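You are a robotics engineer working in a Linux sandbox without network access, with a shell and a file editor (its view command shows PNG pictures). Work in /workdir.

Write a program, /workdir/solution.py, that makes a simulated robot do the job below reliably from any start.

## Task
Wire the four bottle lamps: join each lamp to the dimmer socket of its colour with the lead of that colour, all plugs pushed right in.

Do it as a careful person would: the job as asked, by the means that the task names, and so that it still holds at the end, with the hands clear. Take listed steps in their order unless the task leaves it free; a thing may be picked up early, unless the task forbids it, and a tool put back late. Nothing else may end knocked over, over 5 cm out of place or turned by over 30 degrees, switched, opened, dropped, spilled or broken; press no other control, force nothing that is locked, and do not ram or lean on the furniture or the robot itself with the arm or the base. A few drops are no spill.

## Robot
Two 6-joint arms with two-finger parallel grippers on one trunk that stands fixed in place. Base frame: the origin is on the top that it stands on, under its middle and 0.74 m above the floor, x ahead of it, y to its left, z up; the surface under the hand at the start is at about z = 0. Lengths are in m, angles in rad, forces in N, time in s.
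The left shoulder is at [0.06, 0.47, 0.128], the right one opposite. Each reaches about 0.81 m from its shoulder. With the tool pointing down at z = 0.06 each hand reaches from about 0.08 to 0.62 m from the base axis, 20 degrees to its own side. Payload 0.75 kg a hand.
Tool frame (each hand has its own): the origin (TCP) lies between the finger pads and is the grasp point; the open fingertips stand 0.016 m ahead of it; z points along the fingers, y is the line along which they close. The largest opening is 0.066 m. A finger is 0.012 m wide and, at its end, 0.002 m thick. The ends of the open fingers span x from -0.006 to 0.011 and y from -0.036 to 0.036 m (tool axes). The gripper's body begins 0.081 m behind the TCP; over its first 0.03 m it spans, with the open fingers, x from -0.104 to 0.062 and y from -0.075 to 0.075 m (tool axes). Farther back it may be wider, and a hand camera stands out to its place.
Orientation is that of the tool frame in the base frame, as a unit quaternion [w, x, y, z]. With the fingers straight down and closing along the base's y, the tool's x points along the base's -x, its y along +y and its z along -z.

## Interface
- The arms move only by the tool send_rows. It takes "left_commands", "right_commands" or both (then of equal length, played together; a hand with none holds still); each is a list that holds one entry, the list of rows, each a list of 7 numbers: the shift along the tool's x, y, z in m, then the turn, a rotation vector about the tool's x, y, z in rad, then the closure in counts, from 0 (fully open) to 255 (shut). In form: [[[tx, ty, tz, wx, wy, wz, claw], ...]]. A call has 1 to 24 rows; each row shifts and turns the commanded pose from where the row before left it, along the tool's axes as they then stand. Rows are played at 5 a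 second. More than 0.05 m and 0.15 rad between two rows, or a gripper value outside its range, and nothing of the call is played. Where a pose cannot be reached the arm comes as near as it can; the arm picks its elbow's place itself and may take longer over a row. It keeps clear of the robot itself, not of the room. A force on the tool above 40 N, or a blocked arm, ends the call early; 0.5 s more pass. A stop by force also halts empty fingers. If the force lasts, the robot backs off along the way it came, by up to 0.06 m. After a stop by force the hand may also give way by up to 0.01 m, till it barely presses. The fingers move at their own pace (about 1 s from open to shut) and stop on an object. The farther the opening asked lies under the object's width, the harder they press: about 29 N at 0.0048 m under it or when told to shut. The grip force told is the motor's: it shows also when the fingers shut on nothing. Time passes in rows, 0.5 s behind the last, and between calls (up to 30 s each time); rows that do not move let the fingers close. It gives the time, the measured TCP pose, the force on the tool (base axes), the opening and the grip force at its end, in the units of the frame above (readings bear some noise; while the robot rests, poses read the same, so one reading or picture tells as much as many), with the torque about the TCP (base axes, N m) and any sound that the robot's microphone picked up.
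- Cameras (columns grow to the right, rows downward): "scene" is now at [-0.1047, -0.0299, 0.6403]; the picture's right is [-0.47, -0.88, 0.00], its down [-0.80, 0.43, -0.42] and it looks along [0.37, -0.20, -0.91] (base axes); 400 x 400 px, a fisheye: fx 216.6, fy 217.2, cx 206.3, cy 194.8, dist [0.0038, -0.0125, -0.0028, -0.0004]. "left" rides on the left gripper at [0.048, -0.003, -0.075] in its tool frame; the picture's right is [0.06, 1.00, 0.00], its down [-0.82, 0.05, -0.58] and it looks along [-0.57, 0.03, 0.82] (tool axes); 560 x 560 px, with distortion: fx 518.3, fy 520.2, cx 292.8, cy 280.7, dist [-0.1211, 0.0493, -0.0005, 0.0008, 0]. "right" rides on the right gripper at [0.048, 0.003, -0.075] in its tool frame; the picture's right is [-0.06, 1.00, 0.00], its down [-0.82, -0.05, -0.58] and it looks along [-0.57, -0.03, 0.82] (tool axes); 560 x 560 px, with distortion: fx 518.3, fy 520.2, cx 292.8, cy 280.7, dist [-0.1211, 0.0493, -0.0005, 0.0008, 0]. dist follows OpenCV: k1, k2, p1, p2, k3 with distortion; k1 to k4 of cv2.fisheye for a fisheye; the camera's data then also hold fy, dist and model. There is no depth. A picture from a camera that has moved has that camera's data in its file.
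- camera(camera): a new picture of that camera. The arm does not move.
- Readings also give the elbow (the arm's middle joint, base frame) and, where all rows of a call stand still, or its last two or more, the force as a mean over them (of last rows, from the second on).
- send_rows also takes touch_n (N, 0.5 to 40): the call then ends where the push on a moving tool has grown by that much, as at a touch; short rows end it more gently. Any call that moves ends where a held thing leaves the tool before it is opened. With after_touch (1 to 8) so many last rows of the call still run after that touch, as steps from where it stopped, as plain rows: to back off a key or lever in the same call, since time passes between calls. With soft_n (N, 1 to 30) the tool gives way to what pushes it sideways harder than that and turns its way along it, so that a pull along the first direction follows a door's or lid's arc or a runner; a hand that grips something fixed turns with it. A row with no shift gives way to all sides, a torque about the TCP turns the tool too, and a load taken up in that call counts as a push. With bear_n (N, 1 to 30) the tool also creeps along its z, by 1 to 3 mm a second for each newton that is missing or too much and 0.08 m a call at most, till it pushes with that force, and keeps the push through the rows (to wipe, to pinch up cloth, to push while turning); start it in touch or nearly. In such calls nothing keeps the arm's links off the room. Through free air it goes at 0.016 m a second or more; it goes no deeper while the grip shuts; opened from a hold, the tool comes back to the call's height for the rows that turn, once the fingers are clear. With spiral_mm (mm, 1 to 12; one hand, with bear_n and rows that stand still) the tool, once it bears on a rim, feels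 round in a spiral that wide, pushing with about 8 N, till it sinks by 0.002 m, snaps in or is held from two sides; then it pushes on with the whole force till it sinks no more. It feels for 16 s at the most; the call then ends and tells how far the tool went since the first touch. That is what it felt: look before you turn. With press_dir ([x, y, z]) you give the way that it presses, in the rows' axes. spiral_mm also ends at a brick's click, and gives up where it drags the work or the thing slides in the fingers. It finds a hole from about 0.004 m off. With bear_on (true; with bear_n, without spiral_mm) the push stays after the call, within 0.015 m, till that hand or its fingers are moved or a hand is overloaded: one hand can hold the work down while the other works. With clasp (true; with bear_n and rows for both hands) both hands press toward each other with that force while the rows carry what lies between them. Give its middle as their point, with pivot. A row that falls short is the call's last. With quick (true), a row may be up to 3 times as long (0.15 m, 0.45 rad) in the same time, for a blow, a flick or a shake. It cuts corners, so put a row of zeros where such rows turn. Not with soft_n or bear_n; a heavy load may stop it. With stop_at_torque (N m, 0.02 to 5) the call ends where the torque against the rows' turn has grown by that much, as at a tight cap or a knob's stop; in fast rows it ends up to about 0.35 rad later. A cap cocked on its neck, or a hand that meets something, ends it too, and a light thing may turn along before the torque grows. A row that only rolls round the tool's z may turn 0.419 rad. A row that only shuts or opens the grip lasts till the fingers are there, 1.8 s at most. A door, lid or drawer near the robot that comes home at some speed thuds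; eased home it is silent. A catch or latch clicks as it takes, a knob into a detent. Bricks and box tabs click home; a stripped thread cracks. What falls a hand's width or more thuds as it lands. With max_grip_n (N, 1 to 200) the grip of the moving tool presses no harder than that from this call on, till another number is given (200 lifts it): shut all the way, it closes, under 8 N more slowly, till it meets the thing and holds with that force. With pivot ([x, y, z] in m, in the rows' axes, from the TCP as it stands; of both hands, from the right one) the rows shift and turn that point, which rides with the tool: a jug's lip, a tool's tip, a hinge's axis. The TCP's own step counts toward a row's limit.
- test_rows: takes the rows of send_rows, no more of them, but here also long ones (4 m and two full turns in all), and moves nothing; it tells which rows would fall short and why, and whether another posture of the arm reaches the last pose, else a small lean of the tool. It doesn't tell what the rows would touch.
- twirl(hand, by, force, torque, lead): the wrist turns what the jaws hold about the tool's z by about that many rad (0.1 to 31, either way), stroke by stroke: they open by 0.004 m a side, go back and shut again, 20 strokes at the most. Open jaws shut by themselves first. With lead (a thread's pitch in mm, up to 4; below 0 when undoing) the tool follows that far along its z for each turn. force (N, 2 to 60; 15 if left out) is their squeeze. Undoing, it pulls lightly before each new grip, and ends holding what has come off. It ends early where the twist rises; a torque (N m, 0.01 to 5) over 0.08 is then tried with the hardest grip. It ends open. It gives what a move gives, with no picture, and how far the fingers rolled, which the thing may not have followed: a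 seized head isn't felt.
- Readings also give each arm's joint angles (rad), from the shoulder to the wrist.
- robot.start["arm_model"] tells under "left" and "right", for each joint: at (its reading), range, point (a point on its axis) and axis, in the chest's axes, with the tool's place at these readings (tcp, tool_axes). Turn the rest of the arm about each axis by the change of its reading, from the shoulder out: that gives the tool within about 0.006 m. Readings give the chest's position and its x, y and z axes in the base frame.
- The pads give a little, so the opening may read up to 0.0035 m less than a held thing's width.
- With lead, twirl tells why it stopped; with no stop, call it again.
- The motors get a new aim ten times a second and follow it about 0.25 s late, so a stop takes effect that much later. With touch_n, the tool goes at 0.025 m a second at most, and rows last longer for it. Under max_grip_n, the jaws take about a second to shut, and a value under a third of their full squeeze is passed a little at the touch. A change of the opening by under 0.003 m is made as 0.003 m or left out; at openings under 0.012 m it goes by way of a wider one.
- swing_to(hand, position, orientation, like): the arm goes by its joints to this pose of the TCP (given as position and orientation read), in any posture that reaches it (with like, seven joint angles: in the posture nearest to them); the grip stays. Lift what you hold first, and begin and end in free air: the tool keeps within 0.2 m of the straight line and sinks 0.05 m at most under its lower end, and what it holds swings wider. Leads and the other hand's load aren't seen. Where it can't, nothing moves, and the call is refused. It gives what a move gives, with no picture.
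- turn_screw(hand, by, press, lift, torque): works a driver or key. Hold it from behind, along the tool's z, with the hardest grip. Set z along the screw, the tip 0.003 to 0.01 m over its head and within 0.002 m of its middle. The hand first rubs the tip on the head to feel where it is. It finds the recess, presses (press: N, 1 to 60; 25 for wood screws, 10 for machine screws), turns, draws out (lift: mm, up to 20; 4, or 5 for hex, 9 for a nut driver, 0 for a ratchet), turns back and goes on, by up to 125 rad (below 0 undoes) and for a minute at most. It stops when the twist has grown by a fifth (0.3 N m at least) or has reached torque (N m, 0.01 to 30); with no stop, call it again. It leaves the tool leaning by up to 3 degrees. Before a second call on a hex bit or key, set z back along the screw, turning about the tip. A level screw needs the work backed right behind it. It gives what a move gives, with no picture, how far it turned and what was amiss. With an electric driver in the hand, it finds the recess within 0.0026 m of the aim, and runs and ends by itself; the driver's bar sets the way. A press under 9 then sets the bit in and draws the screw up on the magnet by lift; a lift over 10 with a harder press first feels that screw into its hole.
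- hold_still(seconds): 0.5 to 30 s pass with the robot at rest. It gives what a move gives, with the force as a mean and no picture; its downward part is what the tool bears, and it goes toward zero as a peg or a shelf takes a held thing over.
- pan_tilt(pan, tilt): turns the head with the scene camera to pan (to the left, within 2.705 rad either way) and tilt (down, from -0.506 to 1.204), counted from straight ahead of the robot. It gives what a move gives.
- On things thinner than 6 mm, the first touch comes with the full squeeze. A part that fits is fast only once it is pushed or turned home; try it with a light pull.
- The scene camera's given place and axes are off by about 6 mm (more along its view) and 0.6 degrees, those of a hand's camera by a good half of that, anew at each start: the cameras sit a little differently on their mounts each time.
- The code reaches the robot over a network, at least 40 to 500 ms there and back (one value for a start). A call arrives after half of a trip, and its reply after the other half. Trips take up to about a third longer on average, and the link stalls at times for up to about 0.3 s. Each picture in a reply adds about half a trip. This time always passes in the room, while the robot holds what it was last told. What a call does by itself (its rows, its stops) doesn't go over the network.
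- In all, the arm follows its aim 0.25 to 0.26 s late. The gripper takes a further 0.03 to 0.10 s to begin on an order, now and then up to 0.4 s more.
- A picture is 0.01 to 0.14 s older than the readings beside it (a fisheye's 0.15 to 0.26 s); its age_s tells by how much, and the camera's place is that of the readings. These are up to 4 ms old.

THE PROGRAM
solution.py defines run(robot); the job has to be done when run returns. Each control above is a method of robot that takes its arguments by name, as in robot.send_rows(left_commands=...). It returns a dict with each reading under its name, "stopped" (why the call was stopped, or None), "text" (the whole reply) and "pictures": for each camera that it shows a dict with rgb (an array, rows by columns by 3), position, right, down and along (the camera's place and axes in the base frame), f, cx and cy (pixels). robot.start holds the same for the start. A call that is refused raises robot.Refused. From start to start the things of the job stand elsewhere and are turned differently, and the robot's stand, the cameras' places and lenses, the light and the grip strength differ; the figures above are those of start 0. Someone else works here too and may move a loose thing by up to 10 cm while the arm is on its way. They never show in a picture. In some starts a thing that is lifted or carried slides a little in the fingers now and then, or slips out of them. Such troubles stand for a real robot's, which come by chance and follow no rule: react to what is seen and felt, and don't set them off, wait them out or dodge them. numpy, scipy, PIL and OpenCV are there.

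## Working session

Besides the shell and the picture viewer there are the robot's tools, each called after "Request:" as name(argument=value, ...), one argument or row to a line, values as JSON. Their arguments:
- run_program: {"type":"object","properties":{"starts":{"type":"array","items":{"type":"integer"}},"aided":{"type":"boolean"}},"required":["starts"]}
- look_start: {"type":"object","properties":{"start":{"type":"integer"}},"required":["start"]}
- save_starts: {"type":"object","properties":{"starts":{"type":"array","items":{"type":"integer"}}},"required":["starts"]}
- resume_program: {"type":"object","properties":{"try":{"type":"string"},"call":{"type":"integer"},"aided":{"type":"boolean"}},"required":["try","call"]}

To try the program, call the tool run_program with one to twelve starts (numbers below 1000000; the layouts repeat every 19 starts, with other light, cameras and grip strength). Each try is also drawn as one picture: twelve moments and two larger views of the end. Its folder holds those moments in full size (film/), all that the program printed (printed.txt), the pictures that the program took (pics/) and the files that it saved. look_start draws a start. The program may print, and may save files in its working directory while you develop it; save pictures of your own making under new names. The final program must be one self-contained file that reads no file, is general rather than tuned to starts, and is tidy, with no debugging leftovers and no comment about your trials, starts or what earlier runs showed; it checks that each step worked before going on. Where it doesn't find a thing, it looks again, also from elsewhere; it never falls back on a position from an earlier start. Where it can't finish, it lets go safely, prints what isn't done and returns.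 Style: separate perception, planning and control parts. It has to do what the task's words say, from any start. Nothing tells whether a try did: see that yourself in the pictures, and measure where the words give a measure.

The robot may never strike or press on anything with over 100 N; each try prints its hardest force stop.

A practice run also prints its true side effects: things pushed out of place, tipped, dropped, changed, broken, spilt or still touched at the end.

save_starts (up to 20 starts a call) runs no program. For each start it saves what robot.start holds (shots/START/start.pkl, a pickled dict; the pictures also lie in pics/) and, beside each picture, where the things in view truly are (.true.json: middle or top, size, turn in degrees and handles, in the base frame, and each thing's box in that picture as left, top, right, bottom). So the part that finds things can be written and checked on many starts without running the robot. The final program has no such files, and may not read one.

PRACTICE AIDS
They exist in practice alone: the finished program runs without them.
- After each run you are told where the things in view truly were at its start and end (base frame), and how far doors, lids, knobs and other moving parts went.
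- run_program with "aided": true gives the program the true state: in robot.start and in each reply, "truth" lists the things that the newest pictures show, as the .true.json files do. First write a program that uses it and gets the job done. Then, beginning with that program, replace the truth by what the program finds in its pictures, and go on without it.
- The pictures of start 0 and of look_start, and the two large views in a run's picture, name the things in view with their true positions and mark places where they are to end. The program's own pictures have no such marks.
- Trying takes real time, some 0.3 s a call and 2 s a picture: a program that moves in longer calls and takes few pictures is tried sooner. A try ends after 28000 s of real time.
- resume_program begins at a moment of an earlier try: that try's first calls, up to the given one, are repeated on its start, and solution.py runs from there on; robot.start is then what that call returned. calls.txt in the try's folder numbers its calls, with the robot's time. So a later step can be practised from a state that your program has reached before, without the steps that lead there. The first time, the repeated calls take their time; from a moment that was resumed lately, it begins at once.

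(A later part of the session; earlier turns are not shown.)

```bash
cd /workdir && wc -l src/*.py && cat src/a_geometry.py src/c_planning.py
```

```text
  203 src/a_geometry.py
  520 src/b_perception.py
  364 src/c_planning.py
  123 src/d_control.py
   26 src/dev.py
  277 src/e_task.py
   70 src/spy.py
   69 src/x1.py
   25 src/x2.py
   37 src/x3.py
 1714 total
"""Wire four bottle lamps to the dimmer, each with the lead of its colour.

One arm does the job.  It calibrates itself on the sockets with its hand
camera, takes each plug from the table by its body, measures how the plug
sits in the fingers and pushes it straight into its socket.

All poses are 4 x 4 matrices in the base frame.
"""
from dataclasses import dataclass
from itertools import product

import cv2
import numpy as np
from scipy import ndimage, sparse
from scipy.sparse.csgraph import dijkstra
from scipy.spatial import ConvexHull
from scipy.spatial.transform import Rotation

COLOURS = ("pink", "yellow", "green", "blue")
UP = np.array([0.0, 0.0, 1.0])

# The things of the job (m).
SOCKET_HEIGHT = 0.032
DISC_RADIUS = 0.013
LABEL_HEIGHT = 0.097
PLUG_RADIUS = 0.006
PLUG_HALF = 0.013           # half the length of a plug's body
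PIN_LENGTH = 0.010
CORD_RADIUS = 0.002
CORD_LENGTH = 0.36

# The hand (m, tool axes).
FULL_OPENING = 0.066
TIP_CORNER = np.array([0.0067, FULL_OPENING / 2, 0.016])


# --------------------------------------------------------------------------
# Geometry
# --------------------------------------------------------------------------

def unit(v):
    return v / np.linalg.norm(v, axis=-1, keepdims=True)


def pose(axes=np.eye(3), place=(0.0, 0.0, 0.0)):
    out = np.eye(4)
    out[:3, :3], out[:3, 3] = axes, place
    return out


def motion(step):
    """The pose made by a step: a shift and a rotation vector."""
    return pose(Rotation.from_rotvec(step[3:]).as_matrix(), step[:3])


def shifted(frame, shift):
    return pose(frame[:3, :3], frame[:3, 3] + shift)


def apply(frame, points):
    return np.asarray(points) @ frame[:3, :3].T + frame[:3, 3]


def within(frame, points):
    """Points of the base frame in the axes of the given frame."""
    return (np.asarray(points) - frame[:3, 3]) @ frame[:3, :3]


def difference(goal, frame):
    """Shift and rotation vector (base axes) that take frame to goal."""
    turn = Rotation.from_matrix(goal[:3, :3] @ frame[:3, :3].T).as_rotvec()
    return np.r_[goal[:3, 3] - frame[:3, 3], turn]


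def between(start, goal, part):
    step = difference(goal, start) * part
    return pose(Rotation.from_rotvec(step[3:]).as_matrix() @ start[:3, :3],
                start[:3, 3] + step[:3])


def heading(yaw):
    return np.array([np.cos(yaw), np.sin(yaw), 0.0])


def level(place, yaw, pitch=0.0):
    """A frame whose x points along a heading, dipping by pitch."""
    return pose(Rotation.from_euler("ZY", [yaw, pitch]).as_matrix(), place)


def yaw_of(direction):
    return float(np.arctan2(direction[1], direction[0]))


def wrap(angle):
    return (angle + np.pi) % (2 * np.pi) - np.pi


def tool_pose(place, yaw, tilt, roll=0.0):
    """Fingers down, then tilted so that they point toward the heading."""
    axes = Rotation.from_euler("ZXY", [yaw, roll, -tilt]).as_matrix()
    return pose(axes @ np.diag([-1.0, 1.0, -1.0]), place)


def fit(residuals, guess, rounds=8):
    """Gauss-Newton.  residuals(x) gives measured terms, which may hold
    outliers, and prior terms, both in standard deviations."""
    x = np.array(guess, float)
    for _ in range(rounds):
        measured, prior = residuals(x)
        now = np.r_[measured, prior]
        slope = np.stack([np.concatenate(residuals(x + d)) - now
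                          for d in np.eye(len(x)) * 1e-6], 1) / 1e-6
        scale = max(1.5, 2.5 * np.median(np.abs(measured)))
        weight = np.r_[1 / np.hypot(1, measured / scale), np.ones(len(prior))]
        step = np.linalg.lstsq(slope * weight[:, None], -now * weight, rcond=None)[0]
        x += step
        if np.abs(step).max() < 2e-5:
            break
    return x


class Chain:
    """Kinematics of one arm, as its readings tell them."""

    def __init__(self, start, side):
        model = start["arm_model"][side]
        chest = np.array(start["chest position"])
        ranges = np.array(model["range"])
        self.used = np.flatnonzero(ranges[:, 1] > ranges[:, 0])
        self.low, self.high = ranges[self.used].T
        self.at = np.array(model["at"])[self.used]
        self.points = np.array(model["point"])[self.used] + chest
        self.axes = unit(np.array(model["axis"])[self.used])
        tool_axes = Rotation.from_matrix(np.array(model["tool_axes"]).T)
        self.home = pose(tool_axes.as_matrix(), np.array(model["tcp"]) + chest)
        self.twists = np.zeros((6, 4, 4))
        for twist, point, axis in zip(self.twists, self.points, self.axes):
            twist[:3, :3] = np.cross(np.eye(3), axis)
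            twist[:3, 3] = np.cross(point, axis)
        self.squares = self.twists @ self.twists

    def links(self, q):
        angle = (q - self.at)[..., None, None]
        turns = np.eye(4) + np.sin(angle) * self.twists + (1 - np.cos(angle)) * self.squares
        out = [turns[..., 0, :, :]]
        for joint in range(1, 6):
            out.append(out[-1] @ turns[..., joint, :, :])
        return out

    def tool(self, q):
        return self.links(q)[-1] @ self.home

    def jacobian(self, q):
        links = np.array(self.links(q))
        axes = np.einsum("jab,jb->ja", links[:, :3, :3], self.axes)
        points = np.einsum("jab,jb->ja", links[:, :3, :3], self.points) + links[:, :3, 3]
        tcp = (links[-1] @ self.home)[:3, 3]
        return np.vstack([np.cross(axes, tcp - points).T, axes.T])

    def solve(self, goal, q):
        """Joint angles near q that reach goal, or None."""
        q = np.array(q, float)
        for _ in range(25):
            error = difference(goal, self.tool(q))
            if np.abs(error).max() < 2e-6:
                return q
            slope = self.jacobian(q)
            step = np.linalg.solve(slope.T @ slope + 1e-8 * np.eye(6), slope.T @ error)
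            q += step * min(1.0, 0.4 / np.abs(step).max())
        return None


class Body:
    """Where hand and camera truly are: the chain with its errors, which are
    joint offsets, the seat of the camera and the seat of the arm."""

    SPREAD = np.r_[0.02, 0.02, 0.02, 0.06, 0.06, 0.06,
                   0.003, 0.003, 0.005, 0.007, 0.007, 0.007,
                   0.003, 0.003, 0.003, 0.008, 0.008, 0.008]

    def __init__(self, chain, mount, errors=np.zeros(18)):
        self.chain, self.told_mount, self.errors = chain, mount, errors
        self.offsets = errors[:6]
        self.mount = mount @ motion(errors[6:12])
        foot = chain.points[0]
        self.seat = pose(place=foot) @ motion(errors[12:]) @ pose(place=-foot)

    def with_errors(self, errors):
        return Body(self.chain, self.told_mount, errors)

    def tool(self, q):
        return self.seat @ self.chain.tool(q + self.offsets)

    def camera(self, q):
        return self.tool(q) @ self.mount

    def solve(self, goal, q):
        found = self.chain.solve(np.linalg.inv(self.seat) @ goal, q + self.offsets)
        return None if found is None else found - self.offsets

    def jacobian(self, q):
        return self.chain.jacobian(q + self.offsets)


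# --------------------------------------------------------------------------
# Planning
# --------------------------------------------------------------------------

WAIST_LIMIT = 1.32          # beyond this turn the arm meets the robot's own frame
ELBOW_RANGE = (0.35, 2.98)  # neither stretched nor folded onto itself
FOOT = (0.105, 0.14)        # radius and height of the arm's foot
PLUG_TILT = np.radians(40)  # lean of the hand that keeps it off the bottles
PAD = np.array([0.002, 0.0, 0.012])     # where the fingers hold a plug
PIN_TIP = np.array([PLUG_HALF + PIN_LENGTH, 0.0, 0.0])
HOVER = 0.025               # height over a grip at which the hand looks again
CARRY = 0.05                # height at which a plug passes over the others


def box_points(x, y, z, step=0.014):
    grids = [np.linspace(lo, hi, int(np.ceil((hi - lo) / step)) + 1) for lo, hi in (x, y, z)]
    points = np.stack(np.meshgrid(*grids, indexing="ij"), -1)
    shell = np.ones(points.shape[:3], bool)
    shell[1:-1, 1:-1, 1:-1] = False
    return points[shell]


HAND_BODY = np.vstack([
    box_points((-0.03, 0.03), (-0.075, 0.075), (-0.111, -0.081)),      # finger rail
    box_points((0.03, 0.062), (-0.025, 0.025), (-0.111, -0.075)),      # camera
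    box_points((-0.104, -0.03), (-0.023, 0.023), (-0.14, -0.092)),     # bracket
    box_points((-0.115, -0.104), (-0.023, 0.023), (-0.14, -0.115)),
    box_points((-0.04, 0.04), (-0.04, 0.04), (-0.24, -0.125), 0.027)])  # wrist


def finger_points(opening, held=None):
    """Points on both fingers, which are wedges, and on a plug that they hold."""
    points = []
    for back in (0.0, 0.005, 0.01, 0.017, 0.025, 0.035, 0.048, 0.062, 0.078):
        for x in np.linspace(-0.003 - 0.25 * back, 0.007 + 0.2 * back, 3):
            for y in (0.0, 0.002 + 0.42 * back):
                points += [(x, side * (opening / 2 + y), TIP_CORNER[2] - back) for side in (-1, 1)]
    if held is not None:
        points += list(apply(held, box_points((0, PIN_TIP[0]), (-0.004, 0.004), (-0.004, 0.004))))
    return np.array(points)


def gripping(frame, tilt, flip=False):
    """The tool's pose for taking the plug or cord that has this frame, with
    the fingertips as deep as the table lets them go."""
    dip = -np.arcsin(frame[2, 0])
    yaw = yaw_of(frame[:3, 0])
    tool = tool_pose((0, 0, 0), yaw + np.pi * flip, tilt + (dip if flip else -dip))
    tips = apply(tool, [(-0.003, 0, TIP_CORNER[2]), (TIP_CORNER[0], 0, TIP_CORNER[2])])
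    height = max(frame[2, 3] - PLUG_RADIUS, 0) + 0.0003 - tips[:, 2].min()
    return shifted(tool, np.r_[frame[:2, 3] - apply(tool, PAD)[:2], height])


def presenting(socket, held, gap, dip=0.0, rise=0.0):
    """The tool's pose that has the held plug's pin so far before a socket."""
    return socket @ level((-gap, 0, rise), 0, dip) @ pose(place=-PIN_TIP) @ np.linalg.inv(held)


def inspecting(socket, held):
    """Before a socket, dipped so that the plug shows against the table."""
    return presenting(socket, held, 0.045, np.radians(18), 0.004)


class Room:
    """What the hand has to keep clear of."""

    BOTTLE = ([0.0, 0.145, 0.19, 0.21], [0.032, 0.032, 0.016, 0.016])   # heights, radii
    ROW_HEIGHT = 0.066

    def __init__(self, row, foot, doubt=0.0):
        self.row, self.foot, self.doubt = row, foot, doubt
        self.seated = []
        self.table, self.clutter = None, []

    def update(self, table, seated):
        """Small strange things count as low, wide ones as walls."""
        self.table, self.seated = table, seated
        parts = ndimage.label(table.clutter)[0]
        wide = (np.bincount(parts.ravel()) * table.CELL ** 2 > 0.007)[parts]
        self.clutter = [(table.distances(table.clutter & ~wide), 0.065),
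                        (table.distances(table.clutter & wide), 0.3)]

    def clearance(self, points):
        """Distance of each point from the nearest thing, but for the table."""
        row = self.row
        x, y, z = within(row.frame, points).T
        outside = np.array([-x, np.maximum(row.ends[0] - y, y - row.ends[1]), z - self.ROW_HEIGHT])
        gaps = [np.linalg.norm(np.maximum(outside, 0), axis=0) + np.minimum(outside.max(0), 0)]
        radial = np.hypot(x[:, None] - row.bottles[:, 0], y[:, None] - row.bottles[:, 1]).min(1)
        gaps.append(np.maximum(radial - np.interp(z, *self.BOTTLE), z - self.BOTTLE[0][-1]))
        for frame in self.seated:
            along, side, up = within(frame, points).T
            behind = np.maximum(-2 * PLUG_HALF - along, 0)
            gaps.append(np.linalg.norm([behind, side, up], axis=0) - PLUG_RADIUS)
        for distances, height in self.clutter:
            gaps.append(np.maximum(distances[self.table.cells(points)] - 0.005, z - height))
        foot = np.maximum(np.linalg.norm((points - self.foot)[:, :2], axis=1) - FOOT[0], z - FOOT[1])
        return np.minimum(np.min(gaps, 0) - self.doubt, foot + 0.008)

    def admits(self, tool, fingers, margin=0.004):
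        body = apply(tool, HAND_BODY)
        return (body[:, 2].min() > 0.015 and self.clearance(body).min() > margin + 0.003
                and self.clearance(apply(tool, fingers)).min() > margin)


def steps(start, goal, shift, turn):
    """Poses on the straight way from start to goal, at most so far apart."""
    gap = difference(goal, start)
    count = int(np.ceil(max(np.linalg.norm(gap[:3]) / shift, np.linalg.norm(gap[3:]) / turn, 1e-6)))
    return [between(start, goal, (k + 1) / count) for k in range(count)]


def trace(body, q, poses, spare=0.0):
    """Joint angles for each pose in turn, or None if the arm can't follow
    with that much to spare."""
    low, high = body.chain.low + 0.04, body.chain.high - 0.04
    low[[0, 2, 4]] = -WAIST_LIMIT, ELBOW_RANGE[0], 0.08
    high[[0, 2]] = WAIST_LIMIT, ELBOW_RANGE[1]
    low, high = np.minimum(low + spare, q), np.maximum(high - spare, q)
    out = []
    for goal in poses:
        found = body.solve(goal, q)
        if found is None or np.abs(found - q).max() > 0.7 or (found < low).any() or (found > high).any():
            return None
        q = found
        out.append(q)
    return out


def posture(body, goal):
    """Joint angles that reach the pose with the elbow up, or None."""
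    wrist = apply(goal, (0, 0, -0.2)) - body.chain.points[1]
    q = np.array([np.clip(yaw_of(wrist), -1.2, 1.2), 0.2, 1.7, 0.0, 1.2, 0.0])
    q[5] = wrap(q[0] - yaw_of(goal[:3, 1]) + np.pi / 2)
    found = body.solve(goal, q)
    if found is None or trace(body, 0.5 * (q + found), [goal]) is None:
        found = trace(body, q, steps(body.tool(q), goal, 0.1, 0.2), 0.015)
        return found and found[-1]
    return found


def passable(body, room, q, corners, fingers, margin=0.004):
    """The joint angles at the end of a free way through these poses, or None."""
    poses = [p for a, b in zip([body.tool(q)] + corners, corners) for p in steps(a, b, 0.02, 0.11)]
    path = trace(body, q, poses, 0.01)
    return path[-1] if path and all(room.admits(p, fingers, margin) for p in poses) else None


def route(body, room, q, goal, fingers):
    """A free way to the goal, as its corners and the joint angles at its end:
    straight, else by way of poses farther off the row.  None if there is none."""
    def retreats(tool):
        yield []
        for away, up in ((0.0, 0.04), (0.04, 0.04), (0.08, 0.06), (0.0, max(0.25 - tool[2, 3], 0))):
            yield [shifted(tool, up * UP - away * room.row.inward)]

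    start = body.tool(q)
    margin = 0.004 if room.admits(start, fingers) else -0.004
    middle = within(room.row.frame, (start[:3, 3] + goal[:3, 3]) / 2)
    hubs = [[]] + [[tool_pose(apply(room.row.frame, (-0.15, y, 0.12)), room.row.yaw, 0.2)]
                   for y in (middle[1], 0.0)]
    ways = [a + hub + b + [goal] for hub in hubs for a in retreats(start) for b in retreats(goal)]
    for way in sorted(ways, key=len):
        end = passable(body, room, q, way, fingers, margin)
        if end is not None:
            return way, end
    return None


def viewpoints(body, room, target, distance, tilts, turn=0, roll=0):
    """Tool poses from which the camera looks at the target, the best first
    (angles in degrees)."""
    options = [(abs(extra) / 15 + rank, turn + extra, tilt)
               for extra in range(-60, 61, 15) for rank, tilt in enumerate(tilts)]
    fingers = finger_points(FULL_OPENING)
    for _, yaw, tilt in sorted(options):
        tool = tool_pose((0, 0, 0), room.row.yaw + np.radians(yaw), np.radians(tilt), np.radians(roll))
        tool = shifted(tool, target - apply(tool @ body.mount, (0, 0, distance)))
        if tool[2, 3] > 0.06 and room.admits(tool, fingers, 0.015) and posture(body, tool) is not None:
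            yield tool


@dataclass
class End:
    """A loose end of a lead; plug is None where the plug itself is hidden."""
    colour: str
    place: np.ndarray
    plug: Plug
    socket: tuple = None


@dataclass
class Grip:
    end: End
    frame: np.ndarray       # of the plug or the cord, x toward the pin
    run: float              # from the plug along the cord; 0 on the plug
    opening: float
    tilt: float
    flip: bool = False

    @property
    def tool(self):
        return gripping(self.frame, self.tilt, self.flip)


@dataclass
class Step:
    """Take a grip, then plug in or, given a way, lay the lead down at its end."""
    grip: Grip
    way: list = None


class Planner:
    """Chooses the next step: a plug that can go in as it lies, else a move
    that brings one to a free place within reach."""

    def __init__(self, body, q, room, sockets, plugged, plugs, failures):
        self.body, self.q, self.room = body, q, room
        self.table, self.row = room.table, room.row
        self.sockets, self.plugged, self.failures = sockets, plugged, failures
        self.ends = [end for colour in COLOURS for end in self.loose_ends(colour, plugs[colour])]

    def anchor(self, colour):
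        """Where the cord leaves the lead's plug that is in, or None."""
        places = [self.sockets[name] - 0.04 * self.row.inward for name in self.plugged if name[0] == colour]
        return places[0] if places else None

    def loose_ends(self, colour, plugs):
        """The lead's loose ends, each paired with the socket on its own side."""
        empty = [name for name in self.sockets if name[0] == colour and name not in self.plugged]
        ends = [End(colour, plug.place, plug) for plug in plugs]
        while len(ends) < len(empty) and self.table.some_cord(colour) is not None:
            start = ends[0].place if ends else self.anchor(colour)
            if start is None:
                start = self.table.some_cord(colour)
            ends.append(End(colour, self.table.far_end(colour, start), None))
        side = self.row.frame[:3, 1]
        ends.sort(key=lambda end: end.place @ side)
        for end, name in zip(ends, sorted(empty, key=lambda name: self.sockets[name] @ side)):
            end.socket = name
        return ends

    def failed_near(self, place):
        return sum(np.linalg.norm((place - spot)[:2]) < 0.012 for spot in self.failures)

    def next_step(self):
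        def order(end):
            begun = self.anchor(end.colour) is not None
            return np.linalg.norm(end.place - self.sockets[end.socket]) - begun + self.failed_near(end.place)

        ends = sorted(self.ends, key=order)
        for plan in (self.plug_in, self.move):
            for end in ends:
                step = plan(end)
                if step:
                    return step
        return None

    def openings(self, colour, frame, on_plug):
        """The openings for which the fingers land on bare table."""
        table = self.table
        radius = PLUG_RADIUS if on_plug else CORD_RADIUS
        front = PIN_TIP[0] if on_plug else 0.011
        x, y = np.meshgrid(np.arange(-0.013, front, 0.001), np.arange(-0.03, 0.0301, 0.001))
        cells = table.cells(apply(frame, np.stack([x, y, 0 * x], -1)))
        beside = np.abs(y) > radius + 0.005
        blocked = table.others(colour)[cells] | table.leads[colour][cells] & beside | ~table.seen[cells]
        free = np.abs(y[blocked & ((x < 0.011) | ~beside)]).min(initial=1.0)
        return [2 * (radius + spare) for spare in (0.007, 0.005, 0.0035) if radius + spare + 0.005 < free]

    def reach(self, grip):
        """The joint angles once the grip is taken, or None if it can't be."""
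        tool, fingers = grip.tool, finger_points(grip.opening)
        if not self.room.admits(tool, fingers, 0.005) or posture(self.body, tool) is None:
            return None
        found = route(self.body, self.room, self.q, shifted(tool, CARRY * UP), fingers)
        return found and passable(self.body, self.room, found[1], [tool], fingers)

    def plug_in(self, end):
        if not end.plug or self.failed_near(end.place) > 1:
            return None
        for opening in self.openings(end.colour, end.plug.frame, True):
            grip = Grip(end, end.plug.frame, 0.0, opening, PLUG_TILT)
            if self.reach(grip) is not None:
                return Step(grip)
        return None

    def grips(self, end):
        """Grips for moving an end, the nearest to its plug first."""
        holds = [(end.plug.frame, 0.0)] if end.plug else []
        run = self.table.along_cord(end.colour, end.place)
        hidden = 0.0 if end.plug else 0.01
        for far in np.arange(0.04, 0.3, 0.01):
            here, before = (np.abs(run - far + back) < 0.002 for back in (0, 0.015))
            if here.any() and before.any():
                place, toward = self.table.places[here].mean(0), self.table.places[before].mean(0)
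                frame = self.table.cord_at(end.colour, place, yaw_of(toward - place))
                if frame is not None:
                    holds.append((frame, far + hidden))
        anchor = self.anchor(end.colour)
        for frame, far in holds:
            if self.failed_near(frame[:3, 3]) > (0 if far else 2):
                continue
            if far and anchor is not None and np.linalg.norm((frame[:3, 3] - anchor)[:2]) < 0.06:
                continue
            for opening in self.openings(end.colour, frame, not far)[:1]:
                for flip, tilt in product((False, True), np.radians([10, 25, 40, -10])):
                    yield Grip(end, frame, far, opening, tilt, flip)

    def spots(self, end):
        """Frames on free table where a plug can be taken for plugging in, the best first."""
        table = self.table
        staying = table.leads[end.colour] & ~(table.along_cord(end.colour, end.place) < 0.2)
        room = table.distances(table.others(end.colour) | table.clutter | ~table.seen)
        room = np.minimum(room, table.distances(staying) + 0.006)
        plug = np.c_[np.linspace(-0.035, 0.025, 7), np.zeros((7, 2))]
        scored = []
        for x, y, turn in product(np.arange(-0.08, -0.19, -0.02), np.arange(*self.row.ends, 0.01), (0, -0.4, 0.4)):
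            frame = self.row.frame @ level((x, y, PLUG_RADIUS), turn)
            free = room[table.cells(apply(frame, plug))].min()
            far = np.linalg.norm(frame[:3, 3] - end.place) + 0.5 * np.linalg.norm(frame[:3, 3] - self.sockets[end.socket])
            cost = far + 0.05 * abs(turn) - 8 * min(free, 0.035) + 0.1 * self.failed_near(frame[:3, 3])
            scored.append((cost, frame))
        fingers, found = finger_points(0.03), []
        for _, frame in sorted(scored, key=lambda entry: entry[0]):
            if any(np.linalg.norm(frame[:3, 3] - other[:3, 3]) < 0.015 for other in found):
                continue
            tools = [gripping(shifted(frame, slip * self.row.inward), PLUG_TILT) for slip in (-0.012, 0.02)]
            if all(self.room.admits(tool, fingers) and posture(self.body, tool) is not None for tool in tools):
                found.append(frame)
                if len(found) == 8:
                    break
        return found

    def ways(self, grip, spot):
        """Ways for the hand after which the plug should lie on the spot."""
        lift = (0.03 if grip.run else CARRY) * UP
        start = [shifted(grip.tool, lift)]
        if within(self.row.frame, grip.end.place)[0] > -0.03:
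            start.append(shifted(start[0], -0.045 * self.row.inward))
        if grip.run < 0.15:
            laid = spot @ pose(place=(-grip.run, 0, 0))
        else:
            laid = shifted(grip.frame, (spot[:3, 3] - grip.end.place) * [1, 1, 0])
        anchor = self.anchor(grip.end.colour)
        if anchor is not None and np.linalg.norm(laid[:3, 3] - anchor) > CORD_LENGTH - grip.run - 0.04:
            return
        for ease in (0.0, 0.3) if grip.run else (0.0,):
            down = shifted(gripping(laid, grip.tilt - ease, grip.flip), 0.002 * UP)
            yield start + [shifted(down, lift + min(grip.run, 0.03) * laid[:3, 0]), down]

    def move(self, end):
        spots = self.spots(end)
        for grip in self.grips(end):
            q = self.reach(grip)
            if q is None:
                continue
            for way in (way for spot in spots for way in self.ways(grip, spot)):
                if (posture(self.body, way[-1]) is not None
                        and passable(self.body, self.room, q, way, finger_points(grip.opening)) is not None):
                    return Step(grip, way)
        return None
```

```bash
cd /workdir && cat src/d_control.py src/e_task.py
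```

```text
# --------------------------------------------------------------------------
# Control
# --------------------------------------------------------------------------

class Setback(Exception):
    """A step did not work; the job goes on from a new look."""


class Arm:
    """Moves one arm by its true poses, making up for its joints' friction."""

    PLAY = np.array([2.7, 12.0, 8.0, 1.5, 1.5, 1.0]) * 1e-3     # half of each joint's dead band
    STIFFNESS = np.array([200, 200, 250, 100, 130, 1000.0])      # N m per rad

    def __init__(self, robot, side):
        self.robot, self.side = robot, side
        self.chain = Chain(robot.start, side)
        picture = robot.start["pictures"][side]
        self.lens = Lens(picture)
        self.body = Body(self.chain, np.linalg.inv(self.chain.home) @ told_pose(picture))
        self.sounds = []
        self.read(robot.start)
        self.aim = self.q.copy()        # the commanded pose, as joint angles
        self.lead = np.zeros(6)         # middle of each dead band
        self.opening = FULL_OPENING

    def read(self, reply):
        q = np.array(reply[self.side + "_joint angles"])[self.chain.used]
        miss = reply[self.side + "_position"] - self.chain.tool(q)[:3, 3]
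        self.q = q + np.linalg.pinv(self.chain.jacobian(q)[:3]) @ miss
        self.width = reply[self.side + "_gripper_width"]
        self.force = np.array(reply[self.side + "_force"])
        self.sounds += [line for line in reply["text"].splitlines() if line.startswith("heard")]

    def heard(self, sound):
        return any(sound in line for line in self.sounds)

    @property
    def tool(self):
        return self.body.tool(self.q)

    def look(self):
        picture = self.robot.camera(camera=self.side)["pictures"][self.side]
        q = self.chain.solve(told_pose(picture) @ np.linalg.inv(self.body.told_mount), self.q)
        if q is not None and np.abs(q - self.q).max() < 0.05:
            self.q = q
        return View(picture, self.body.camera(self.q), self.q)

    def rows(self, aims):
        claw = int(round(255 * (1 - self.opening / FULL_OPENING)))
        poses = self.chain.tool(np.array([self.aim] + list(aims)))
        moves = np.linalg.inv(poses[:-1]) @ poses[1:]
        turns = Rotation.from_matrix(moves[:, :3, :3]).as_rotvec()
        return {self.side + "_commands": [[row + [claw] for row in np.c_[moves[:, :3, 3], turns].tolist()]]}

    def play(self, aims, check=False):
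        """Command these joint angles, one set a row."""
        for first in range(0, len(aims), 24):
            part = aims[first:first + 24]
            try:
                if check and "fall short" in self.robot.test_rows(**self.rows(part))["text"]:
                    raise Setback("the way is out of the arm's reach")
                reply = self.robot.send_rows(**self.rows(part))
            except self.robot.Refused as refusal:
                raise Setback("a move was refused: %s" % refusal)
            self.read(reply)
            if reply["stopped"] or "out of reach" in reply["text"]:
                self.aim, self.lead = self.q.copy(), np.zeros(6)
                raise Setback(reply["stopped"] or "the arm fell short")
            self.aim = part[-1]

    def follow(self, path, learn=True, check=False):
        """Go through these joint angles, leading each joint by its dead band."""
        aims, way = [], np.zeros(6)
        for last, q in zip([self.q] + path, path):
            way = np.where(np.abs(q - last) > 3e-4, np.sign(q - last), way)
            aims.append(q + self.lead + way * self.PLAY)
        self.play(aims, check)
        if learn:
            seen = np.clip(self.aim - self.q - way * self.PLAY, -0.03, 0.03)
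            self.lead += 0.7 * np.abs(way) * (seen - self.lead)

    def move(self, *goals, pace=0.03, learn=True):
        """Go through these poses in straight lines, easing into the last."""
        poses = [p for a, b in zip([self.tool, *goals], goals) for p in steps(a, b, pace, 0.11)]
        before = ([self.tool] + poses)[-2]
        poses[-1:] = [between(before, goals[-1], part) for part in (0.6, 0.9, 1.0)]
        path = trace(self.body, self.q, poses, -0.01)
        if path is None:
            raise Setback("a pose is out of the arm's reach")
        self.follow(path, learn, check=len(path) > 6)

    def miss(self, goal, point):
        return apply(goal, point) - apply(self.tool, point)

    def settle(self, goal, point, near, tries=3):
        """Bring a point of the tool's frame to within near of where the goal has it."""
        for _ in range(tries):
            if np.linalg.norm(self.miss(goal, point)) < near:
                break
            self.follow([self.joints_for(goal)])

    def joints_for(self, goal):
        q = self.body.solve(goal, self.q)
        if q is None:
            raise Setback("a pose is out of the arm's reach")
        return q

    def push(self, goal, direction, force):
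        """Go to the goal in a direction and bear that way with the force."""
        q = self.joints_for(goal)
        slope = self.body.jacobian(q)
        way = np.sign(np.linalg.lstsq(slope, np.r_[direction, 0, 0, 0], rcond=None)[0])
        self.play([q + self.lead + way * self.PLAY + slope[:3].T @ (force * direction) / self.STIFFNESS])

    def relax(self):
        self.play([self.q + self.lead])

    def set_fingers(self, opening):
        self.opening = opening
        self.play([self.aim] * 2)


class Job:
    """The skills that the job is made of, and their order."""

    MOST_STEPS = 45

    def __init__(self, robot):
        self.robot = robot
        self.arm = self.room = self.row = self.fingers = None
        self.sockets, self.plugged, self.failures = {}, set(), []
        self.retreat = None     # where to lay down what the hand holds

    # ---- moving and looking

    def go(self, goal, held=None, pace=0.03):
        arm = self.arm
        fingers = finger_points(max(arm.opening, arm.width), held)
        found = route(arm.body, self.room, arm.q, goal, fingers)
        if found is None:
            raise Setback("there is no free way")
        arm.move(*found[0], pace=pace)

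    def look_at(self, target, distance, tilts, turn=0, roll=0):
        """Pictures of a place given in the row's axes: one, or none if no viewpoint is in reach."""
        arm = self.arm
        arm.opening = FULL_OPENING
        target = apply(self.row.frame, target)
        for tool, _ in zip(viewpoints(arm.body, self.room, target, distance, tilts, turn, roll), range(3)):
            try:
                self.go(tool)
                if arm.width < FULL_OPENING - 0.002:
                    arm.set_fingers(FULL_OPENING)
                return [arm.look()]
            except Setback:
                continue
        return []

    def sweep(self, beyond, count):
        """Places along the row, beginning at the end that the hand is nearer to."""
        places = np.linspace(self.row.ends[0] - beyond, self.row.ends[1] + beyond, count)
        return places[::-1] if within(self.row.frame, self.arm.tool[:3, 3])[1] > 0 else places

    # ---- finding the sockets

    def find_row(self):
        """Find the lamps roughly with the head camera and choose the nearer arm."""
        robot = self.robot
        pan, tilt = robot.start["head pan, tilt"]
        lamps = find_lamps(robot.start["pictures"]["scene"])
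        for turn in (0.0, -0.5, 0.5):
            if lamps is None:
                robot.pan_tilt(pan=pan + turn, tilt=tilt - 0.15)
                lamps = find_lamps(robot.camera(camera="scene")["pictures"]["scene"])
        if lamps is None:
            raise Setback("the lamps are not to be seen")
        self.arm = Arm(robot, "left" if lamps[:, 1].mean() > 0 else "right")
        self.set_row(lamps, 0.02)

    def set_row(self, lamps, doubt):
        foot = self.arm.chain.points[0]
        self.row = Row(lamps, foot)
        self.room = Room(self.row, foot, doubt)

    def calibrate(self):
        """Look at the sockets from far and near till all are placed."""
        arm = self.arm
        calibration, views = Calibration(arm.body, arm.lens), []

        def take_in(new_views, doubt):
            views.extend(new_views)
            for view in new_views:
                calibration.note_sockets(view)
            if len(calibration.sightings) < 6:
                return np.inf
            self.fingers, calibration.fingertips = find_fingers(views) or (None, None)
            miss = calibration.update()
            arm.body = calibration.body
            lamps = [place for name, place in calibration.places.items() if name[1] == "lamp"]
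            if len(lamps) == len(COLOURS):
                self.set_row(np.array(lamps), doubt)
            return miss

        for again in range(3):
            take_in([view for y in self.sweep(0.04 * again - 0.04, 4 + again)
                     for view in self.look_at((-0.07, y, 0), 0.36, (0, 10, 20))], 0.01)
            ways = zip(self.sweep(-0.05, 6), (20, -10, 15, -15, 0, 10), (0, -12, 12, -8, 12, -6))
            miss = take_in([view for y, turn, roll in ways for view in
                            self.look_at((-0.02, y, 0.03), 0.22 + 0.03 * again, (35, 28, 20), turn, roll)], 0.01)
            if miss < 1.0 and len(calibration.sockets()) == 2 * len(COLOURS) and self.fingers is not None:
                break
        else:
            raise Setback("the sockets could not all be placed")
        for view in views:
            view.camera = arm.body.camera(view.joints)
            calibration.note_plugs(view, self.row)
        take_in([], 0.0)
        self.sockets = calibration.sockets()

    # ---- looking at the leads

    def seated(self, colour=None):
        return [self.row.seated(self.sockets[name]) for name in self.plugged if colour in (None, name[0])]

    def survey(self, back=0.0):
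        """Map the table and find the loose plugs; back looks nearer to the robot."""
        views = [view for y in self.sweep(0.07, 6)
                 for view in self.look_at((-0.125 - back, y, 0), 0.34, (-12, 0, 12, 24))]
        if not views:
            raise Setback("the table is not to be seen")
        for view in views:
            self.plugged -= set(find_sockets(view))
        table = Table(views, self.row, self.fingers)
        self.room.update(table, self.seated())
        return {colour: loose_plugs(views, self.row, colour, table, self.seated(colour)) for colour in COLOURS}

    # ---- handling a lead

    def take(self, grip):
        """Close the fingers on a plug or a cord; gives its frame in the tool's."""
        arm, colour = self.arm, grip.end.colour
        arm.opening = grip.opening
        self.go(shifted(grip.tool, CARRY * UP))
        arm.move(shifted(grip.tool, HOVER * UP), pace=0.012)
        view = arm.look()
        if grip.run:
            table = Table([view], self.row, view.value < 0.12)
            frame = table.cord_at(colour, grip.frame[:3, 3], yaw_of(grip.frame[:3, 0]))
        else:
            plug = refind_plug(grip.end.plug, view)
            frame = plug and plug.frame
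        if frame is None:
            raise Setback("the %s lead is not where it was" % colour)
        grip.frame = frame
        tool = grip.tool
        if not self.room.admits(tool, finger_points(grip.opening), 0.002):
            raise Setback("the %s lead lies too near to something" % colour)
        above = shifted(tool, 0.014 * UP)
        arm.move(above, pace=0.008)
        arm.settle(above, PAD, 0.002)
        arm.move(tool, pace=0.006, learn=False)
        for _ in range(2):
            miss = arm.miss(tool, PAD)
            if np.linalg.norm(miss[:2]) > 0.002 or miss[2] < -0.001:
                arm.follow([arm.joints_for(shifted(tool, 0.5 * miss * UP))], learn=False)
        self.retreat = tool
        arm.set_fingers(0.0)
        low, high = (0.001, 0.007) if grip.run else (0.008, 0.0135)
        if not low < arm.width < high:
            raise Setback("the grip on the %s lead is %.1f mm wide" % (colour, 1000 * arm.width))
        held = np.linalg.inv(arm.tool) @ frame
        held[1, 3] = 0.0
        return held

    def release(self, opening):
        """Open the fingers a little and draw them away."""
        arm = self.arm
        arm.set_fingers(opening)
        self.retreat = None
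        for away in (0.012, 0.0):
            goal = shifted(arm.tool, CARRY * UP - away * self.row.inward)
            if trace(arm.body, arm.q, steps(arm.tool, goal, 0.02, 0.1)):
                arm.move(goal, pace=0.012)
                return

    def shift(self, step):
        self.take(step.grip)
        self.arm.move(*step.way, pace=0.012, learn=False)
        self.release(step.grip.opening)

    def plug_in(self, grip):
        arm, name = self.arm, grip.end.socket
        socket = level(self.sockets[name], self.row.yaw)
        held = self.take(grip)
        arm.move(shifted(arm.tool, CARRY * UP), pace=0.012)
        self.go(shifted(inspecting(socket, held), 0.02 * UP), held, pace=0.02)
        for aside, up in ((0, 0), (0, 0), (0, -0.003), (0, 0.003), (0.003, 0), (-0.003, 0)):
            arm.move(inspecting(socket, held), pace=0.012)
            frame = find_held_plug(arm.look(), name[0], arm.tool @ held)
            if frame is None:
                raise Setback("the %s plug does not show between the fingers" % name[0])
            held = np.linalg.inv(arm.tool) @ frame
            if not self.room.admits(presenting(socket, held, -PIN_LENGTH), finger_points(arm.width), 0.001):
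                raise Setback("the %s plug has slid in the fingers" % name[0])
            if self.insert(socket @ pose(place=(0, aside, up)), held):
                self.plugged.add(name)
                arm.relax()
                self.release(0.022)
                return
        raise Setback("the %s plug does not go into the %s" % name)

    def insert(self, socket, held):
        """Bring the pin to the socket and push it home; on a miss, draw back."""
        arm, pin = self.arm, apply(held, PIN_TIP)
        arm.move(presenting(socket, held, 0.02), pace=0.01)
        for gap in (0.013, 0.007, 0.002):
            arm.follow([arm.joints_for(presenting(socket, held, gap))])
        arm.settle(presenting(socket, held, 0.001), pin, 0.002)
        if self.push_home(socket, held):
            return True
        arm.move(presenting(socket, held, 0.015), pace=0.005, learn=False)
        return False

    def push_home(self, socket, held):
        """Push straight and ever harder till the plug snaps in."""
        arm, pin = self.arm, apply(held, PIN_TIP)
        arm.sounds.clear()
        for force in (0, 4, 8, 12, 15, 18, 21, 24, 27):
            depth = within(socket, apply(arm.tool, pin))[0]
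            if force > 15 and depth < 0.5 * PIN_LENGTH or np.linalg.norm(arm.force) > 34:
                break
            arm.push(presenting(socket, held, -min(depth + 0.003, PIN_LENGTH + 0.003)), self.row.inward, force)
            if arm.heard("snap"):
                return True
        return False

    def let_go(self):
        """Lay down whatever the hand holds, and lift the hand off the table."""
        arm = self.arm
        try:
            if self.retreat is not None and arm.width > 0.001:
                if np.linalg.norm(arm.miss(self.retreat, PAD)) > 0.008:
                    self.go(shifted(self.retreat, CARRY * UP), pace=0.02)
                    arm.move(shifted(self.retreat, 0.003 * UP), pace=0.01, learn=False)
        except Setback:
            arm.relax()
        if arm.tool[2, 3] < 0.09 or arm.opening < 0.02:
            self.release(max(arm.opening, 0.022))

    # ---- the whole job

    def work(self):
        self.find_row()
        self.calibrate()
        idle = 0
        for _ in range(self.MOST_STEPS):
            step = None
            try:
                plugs = self.survey(0.04 * (idle % 3))
                if len(self.plugged) == len(self.sockets):
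                    return
                step = Planner(self.arm.body, self.arm.q, self.room, self.sockets,
                               self.plugged, plugs, self.failures).next_step()
                idle = 0 if step else idle + 1
                if idle > 5:
                    return
                if step is None:
                    self.failures.clear()
                elif step.way:
                    self.shift(step)
                else:
                    self.plug_in(step.grip)
            except Setback as setback:
                print("setback:", setback)
                if step:
                    self.failures.append(step.grip.frame[:3, 3])
                self.let_go()

    def finish(self):
        """Raise the hand clear of everything and say what is left undone."""
        if self.arm is not None:
            self.let_go()
            self.arm.opening = FULL_OPENING
            self.go(tool_pose(apply(self.row.frame, (-0.2, 0, 0.26)), self.row.yaw, 0.0))


def run(robot):
    job = Job(robot)
    for part in (job.work, job.finish):
        try:
            part()
        except Setback as setback:
            print("gave up:", setback)
    missing = [name for name in product(COLOURS, ("lamp", "dimmer")) if name not in job.plugged]
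    for colour, socket in missing:
        print("not done: the %s plug is not in its %s socket" % (colour, socket))
    if not missing:
        print("All four lamps are wired to the dimmer.")
```

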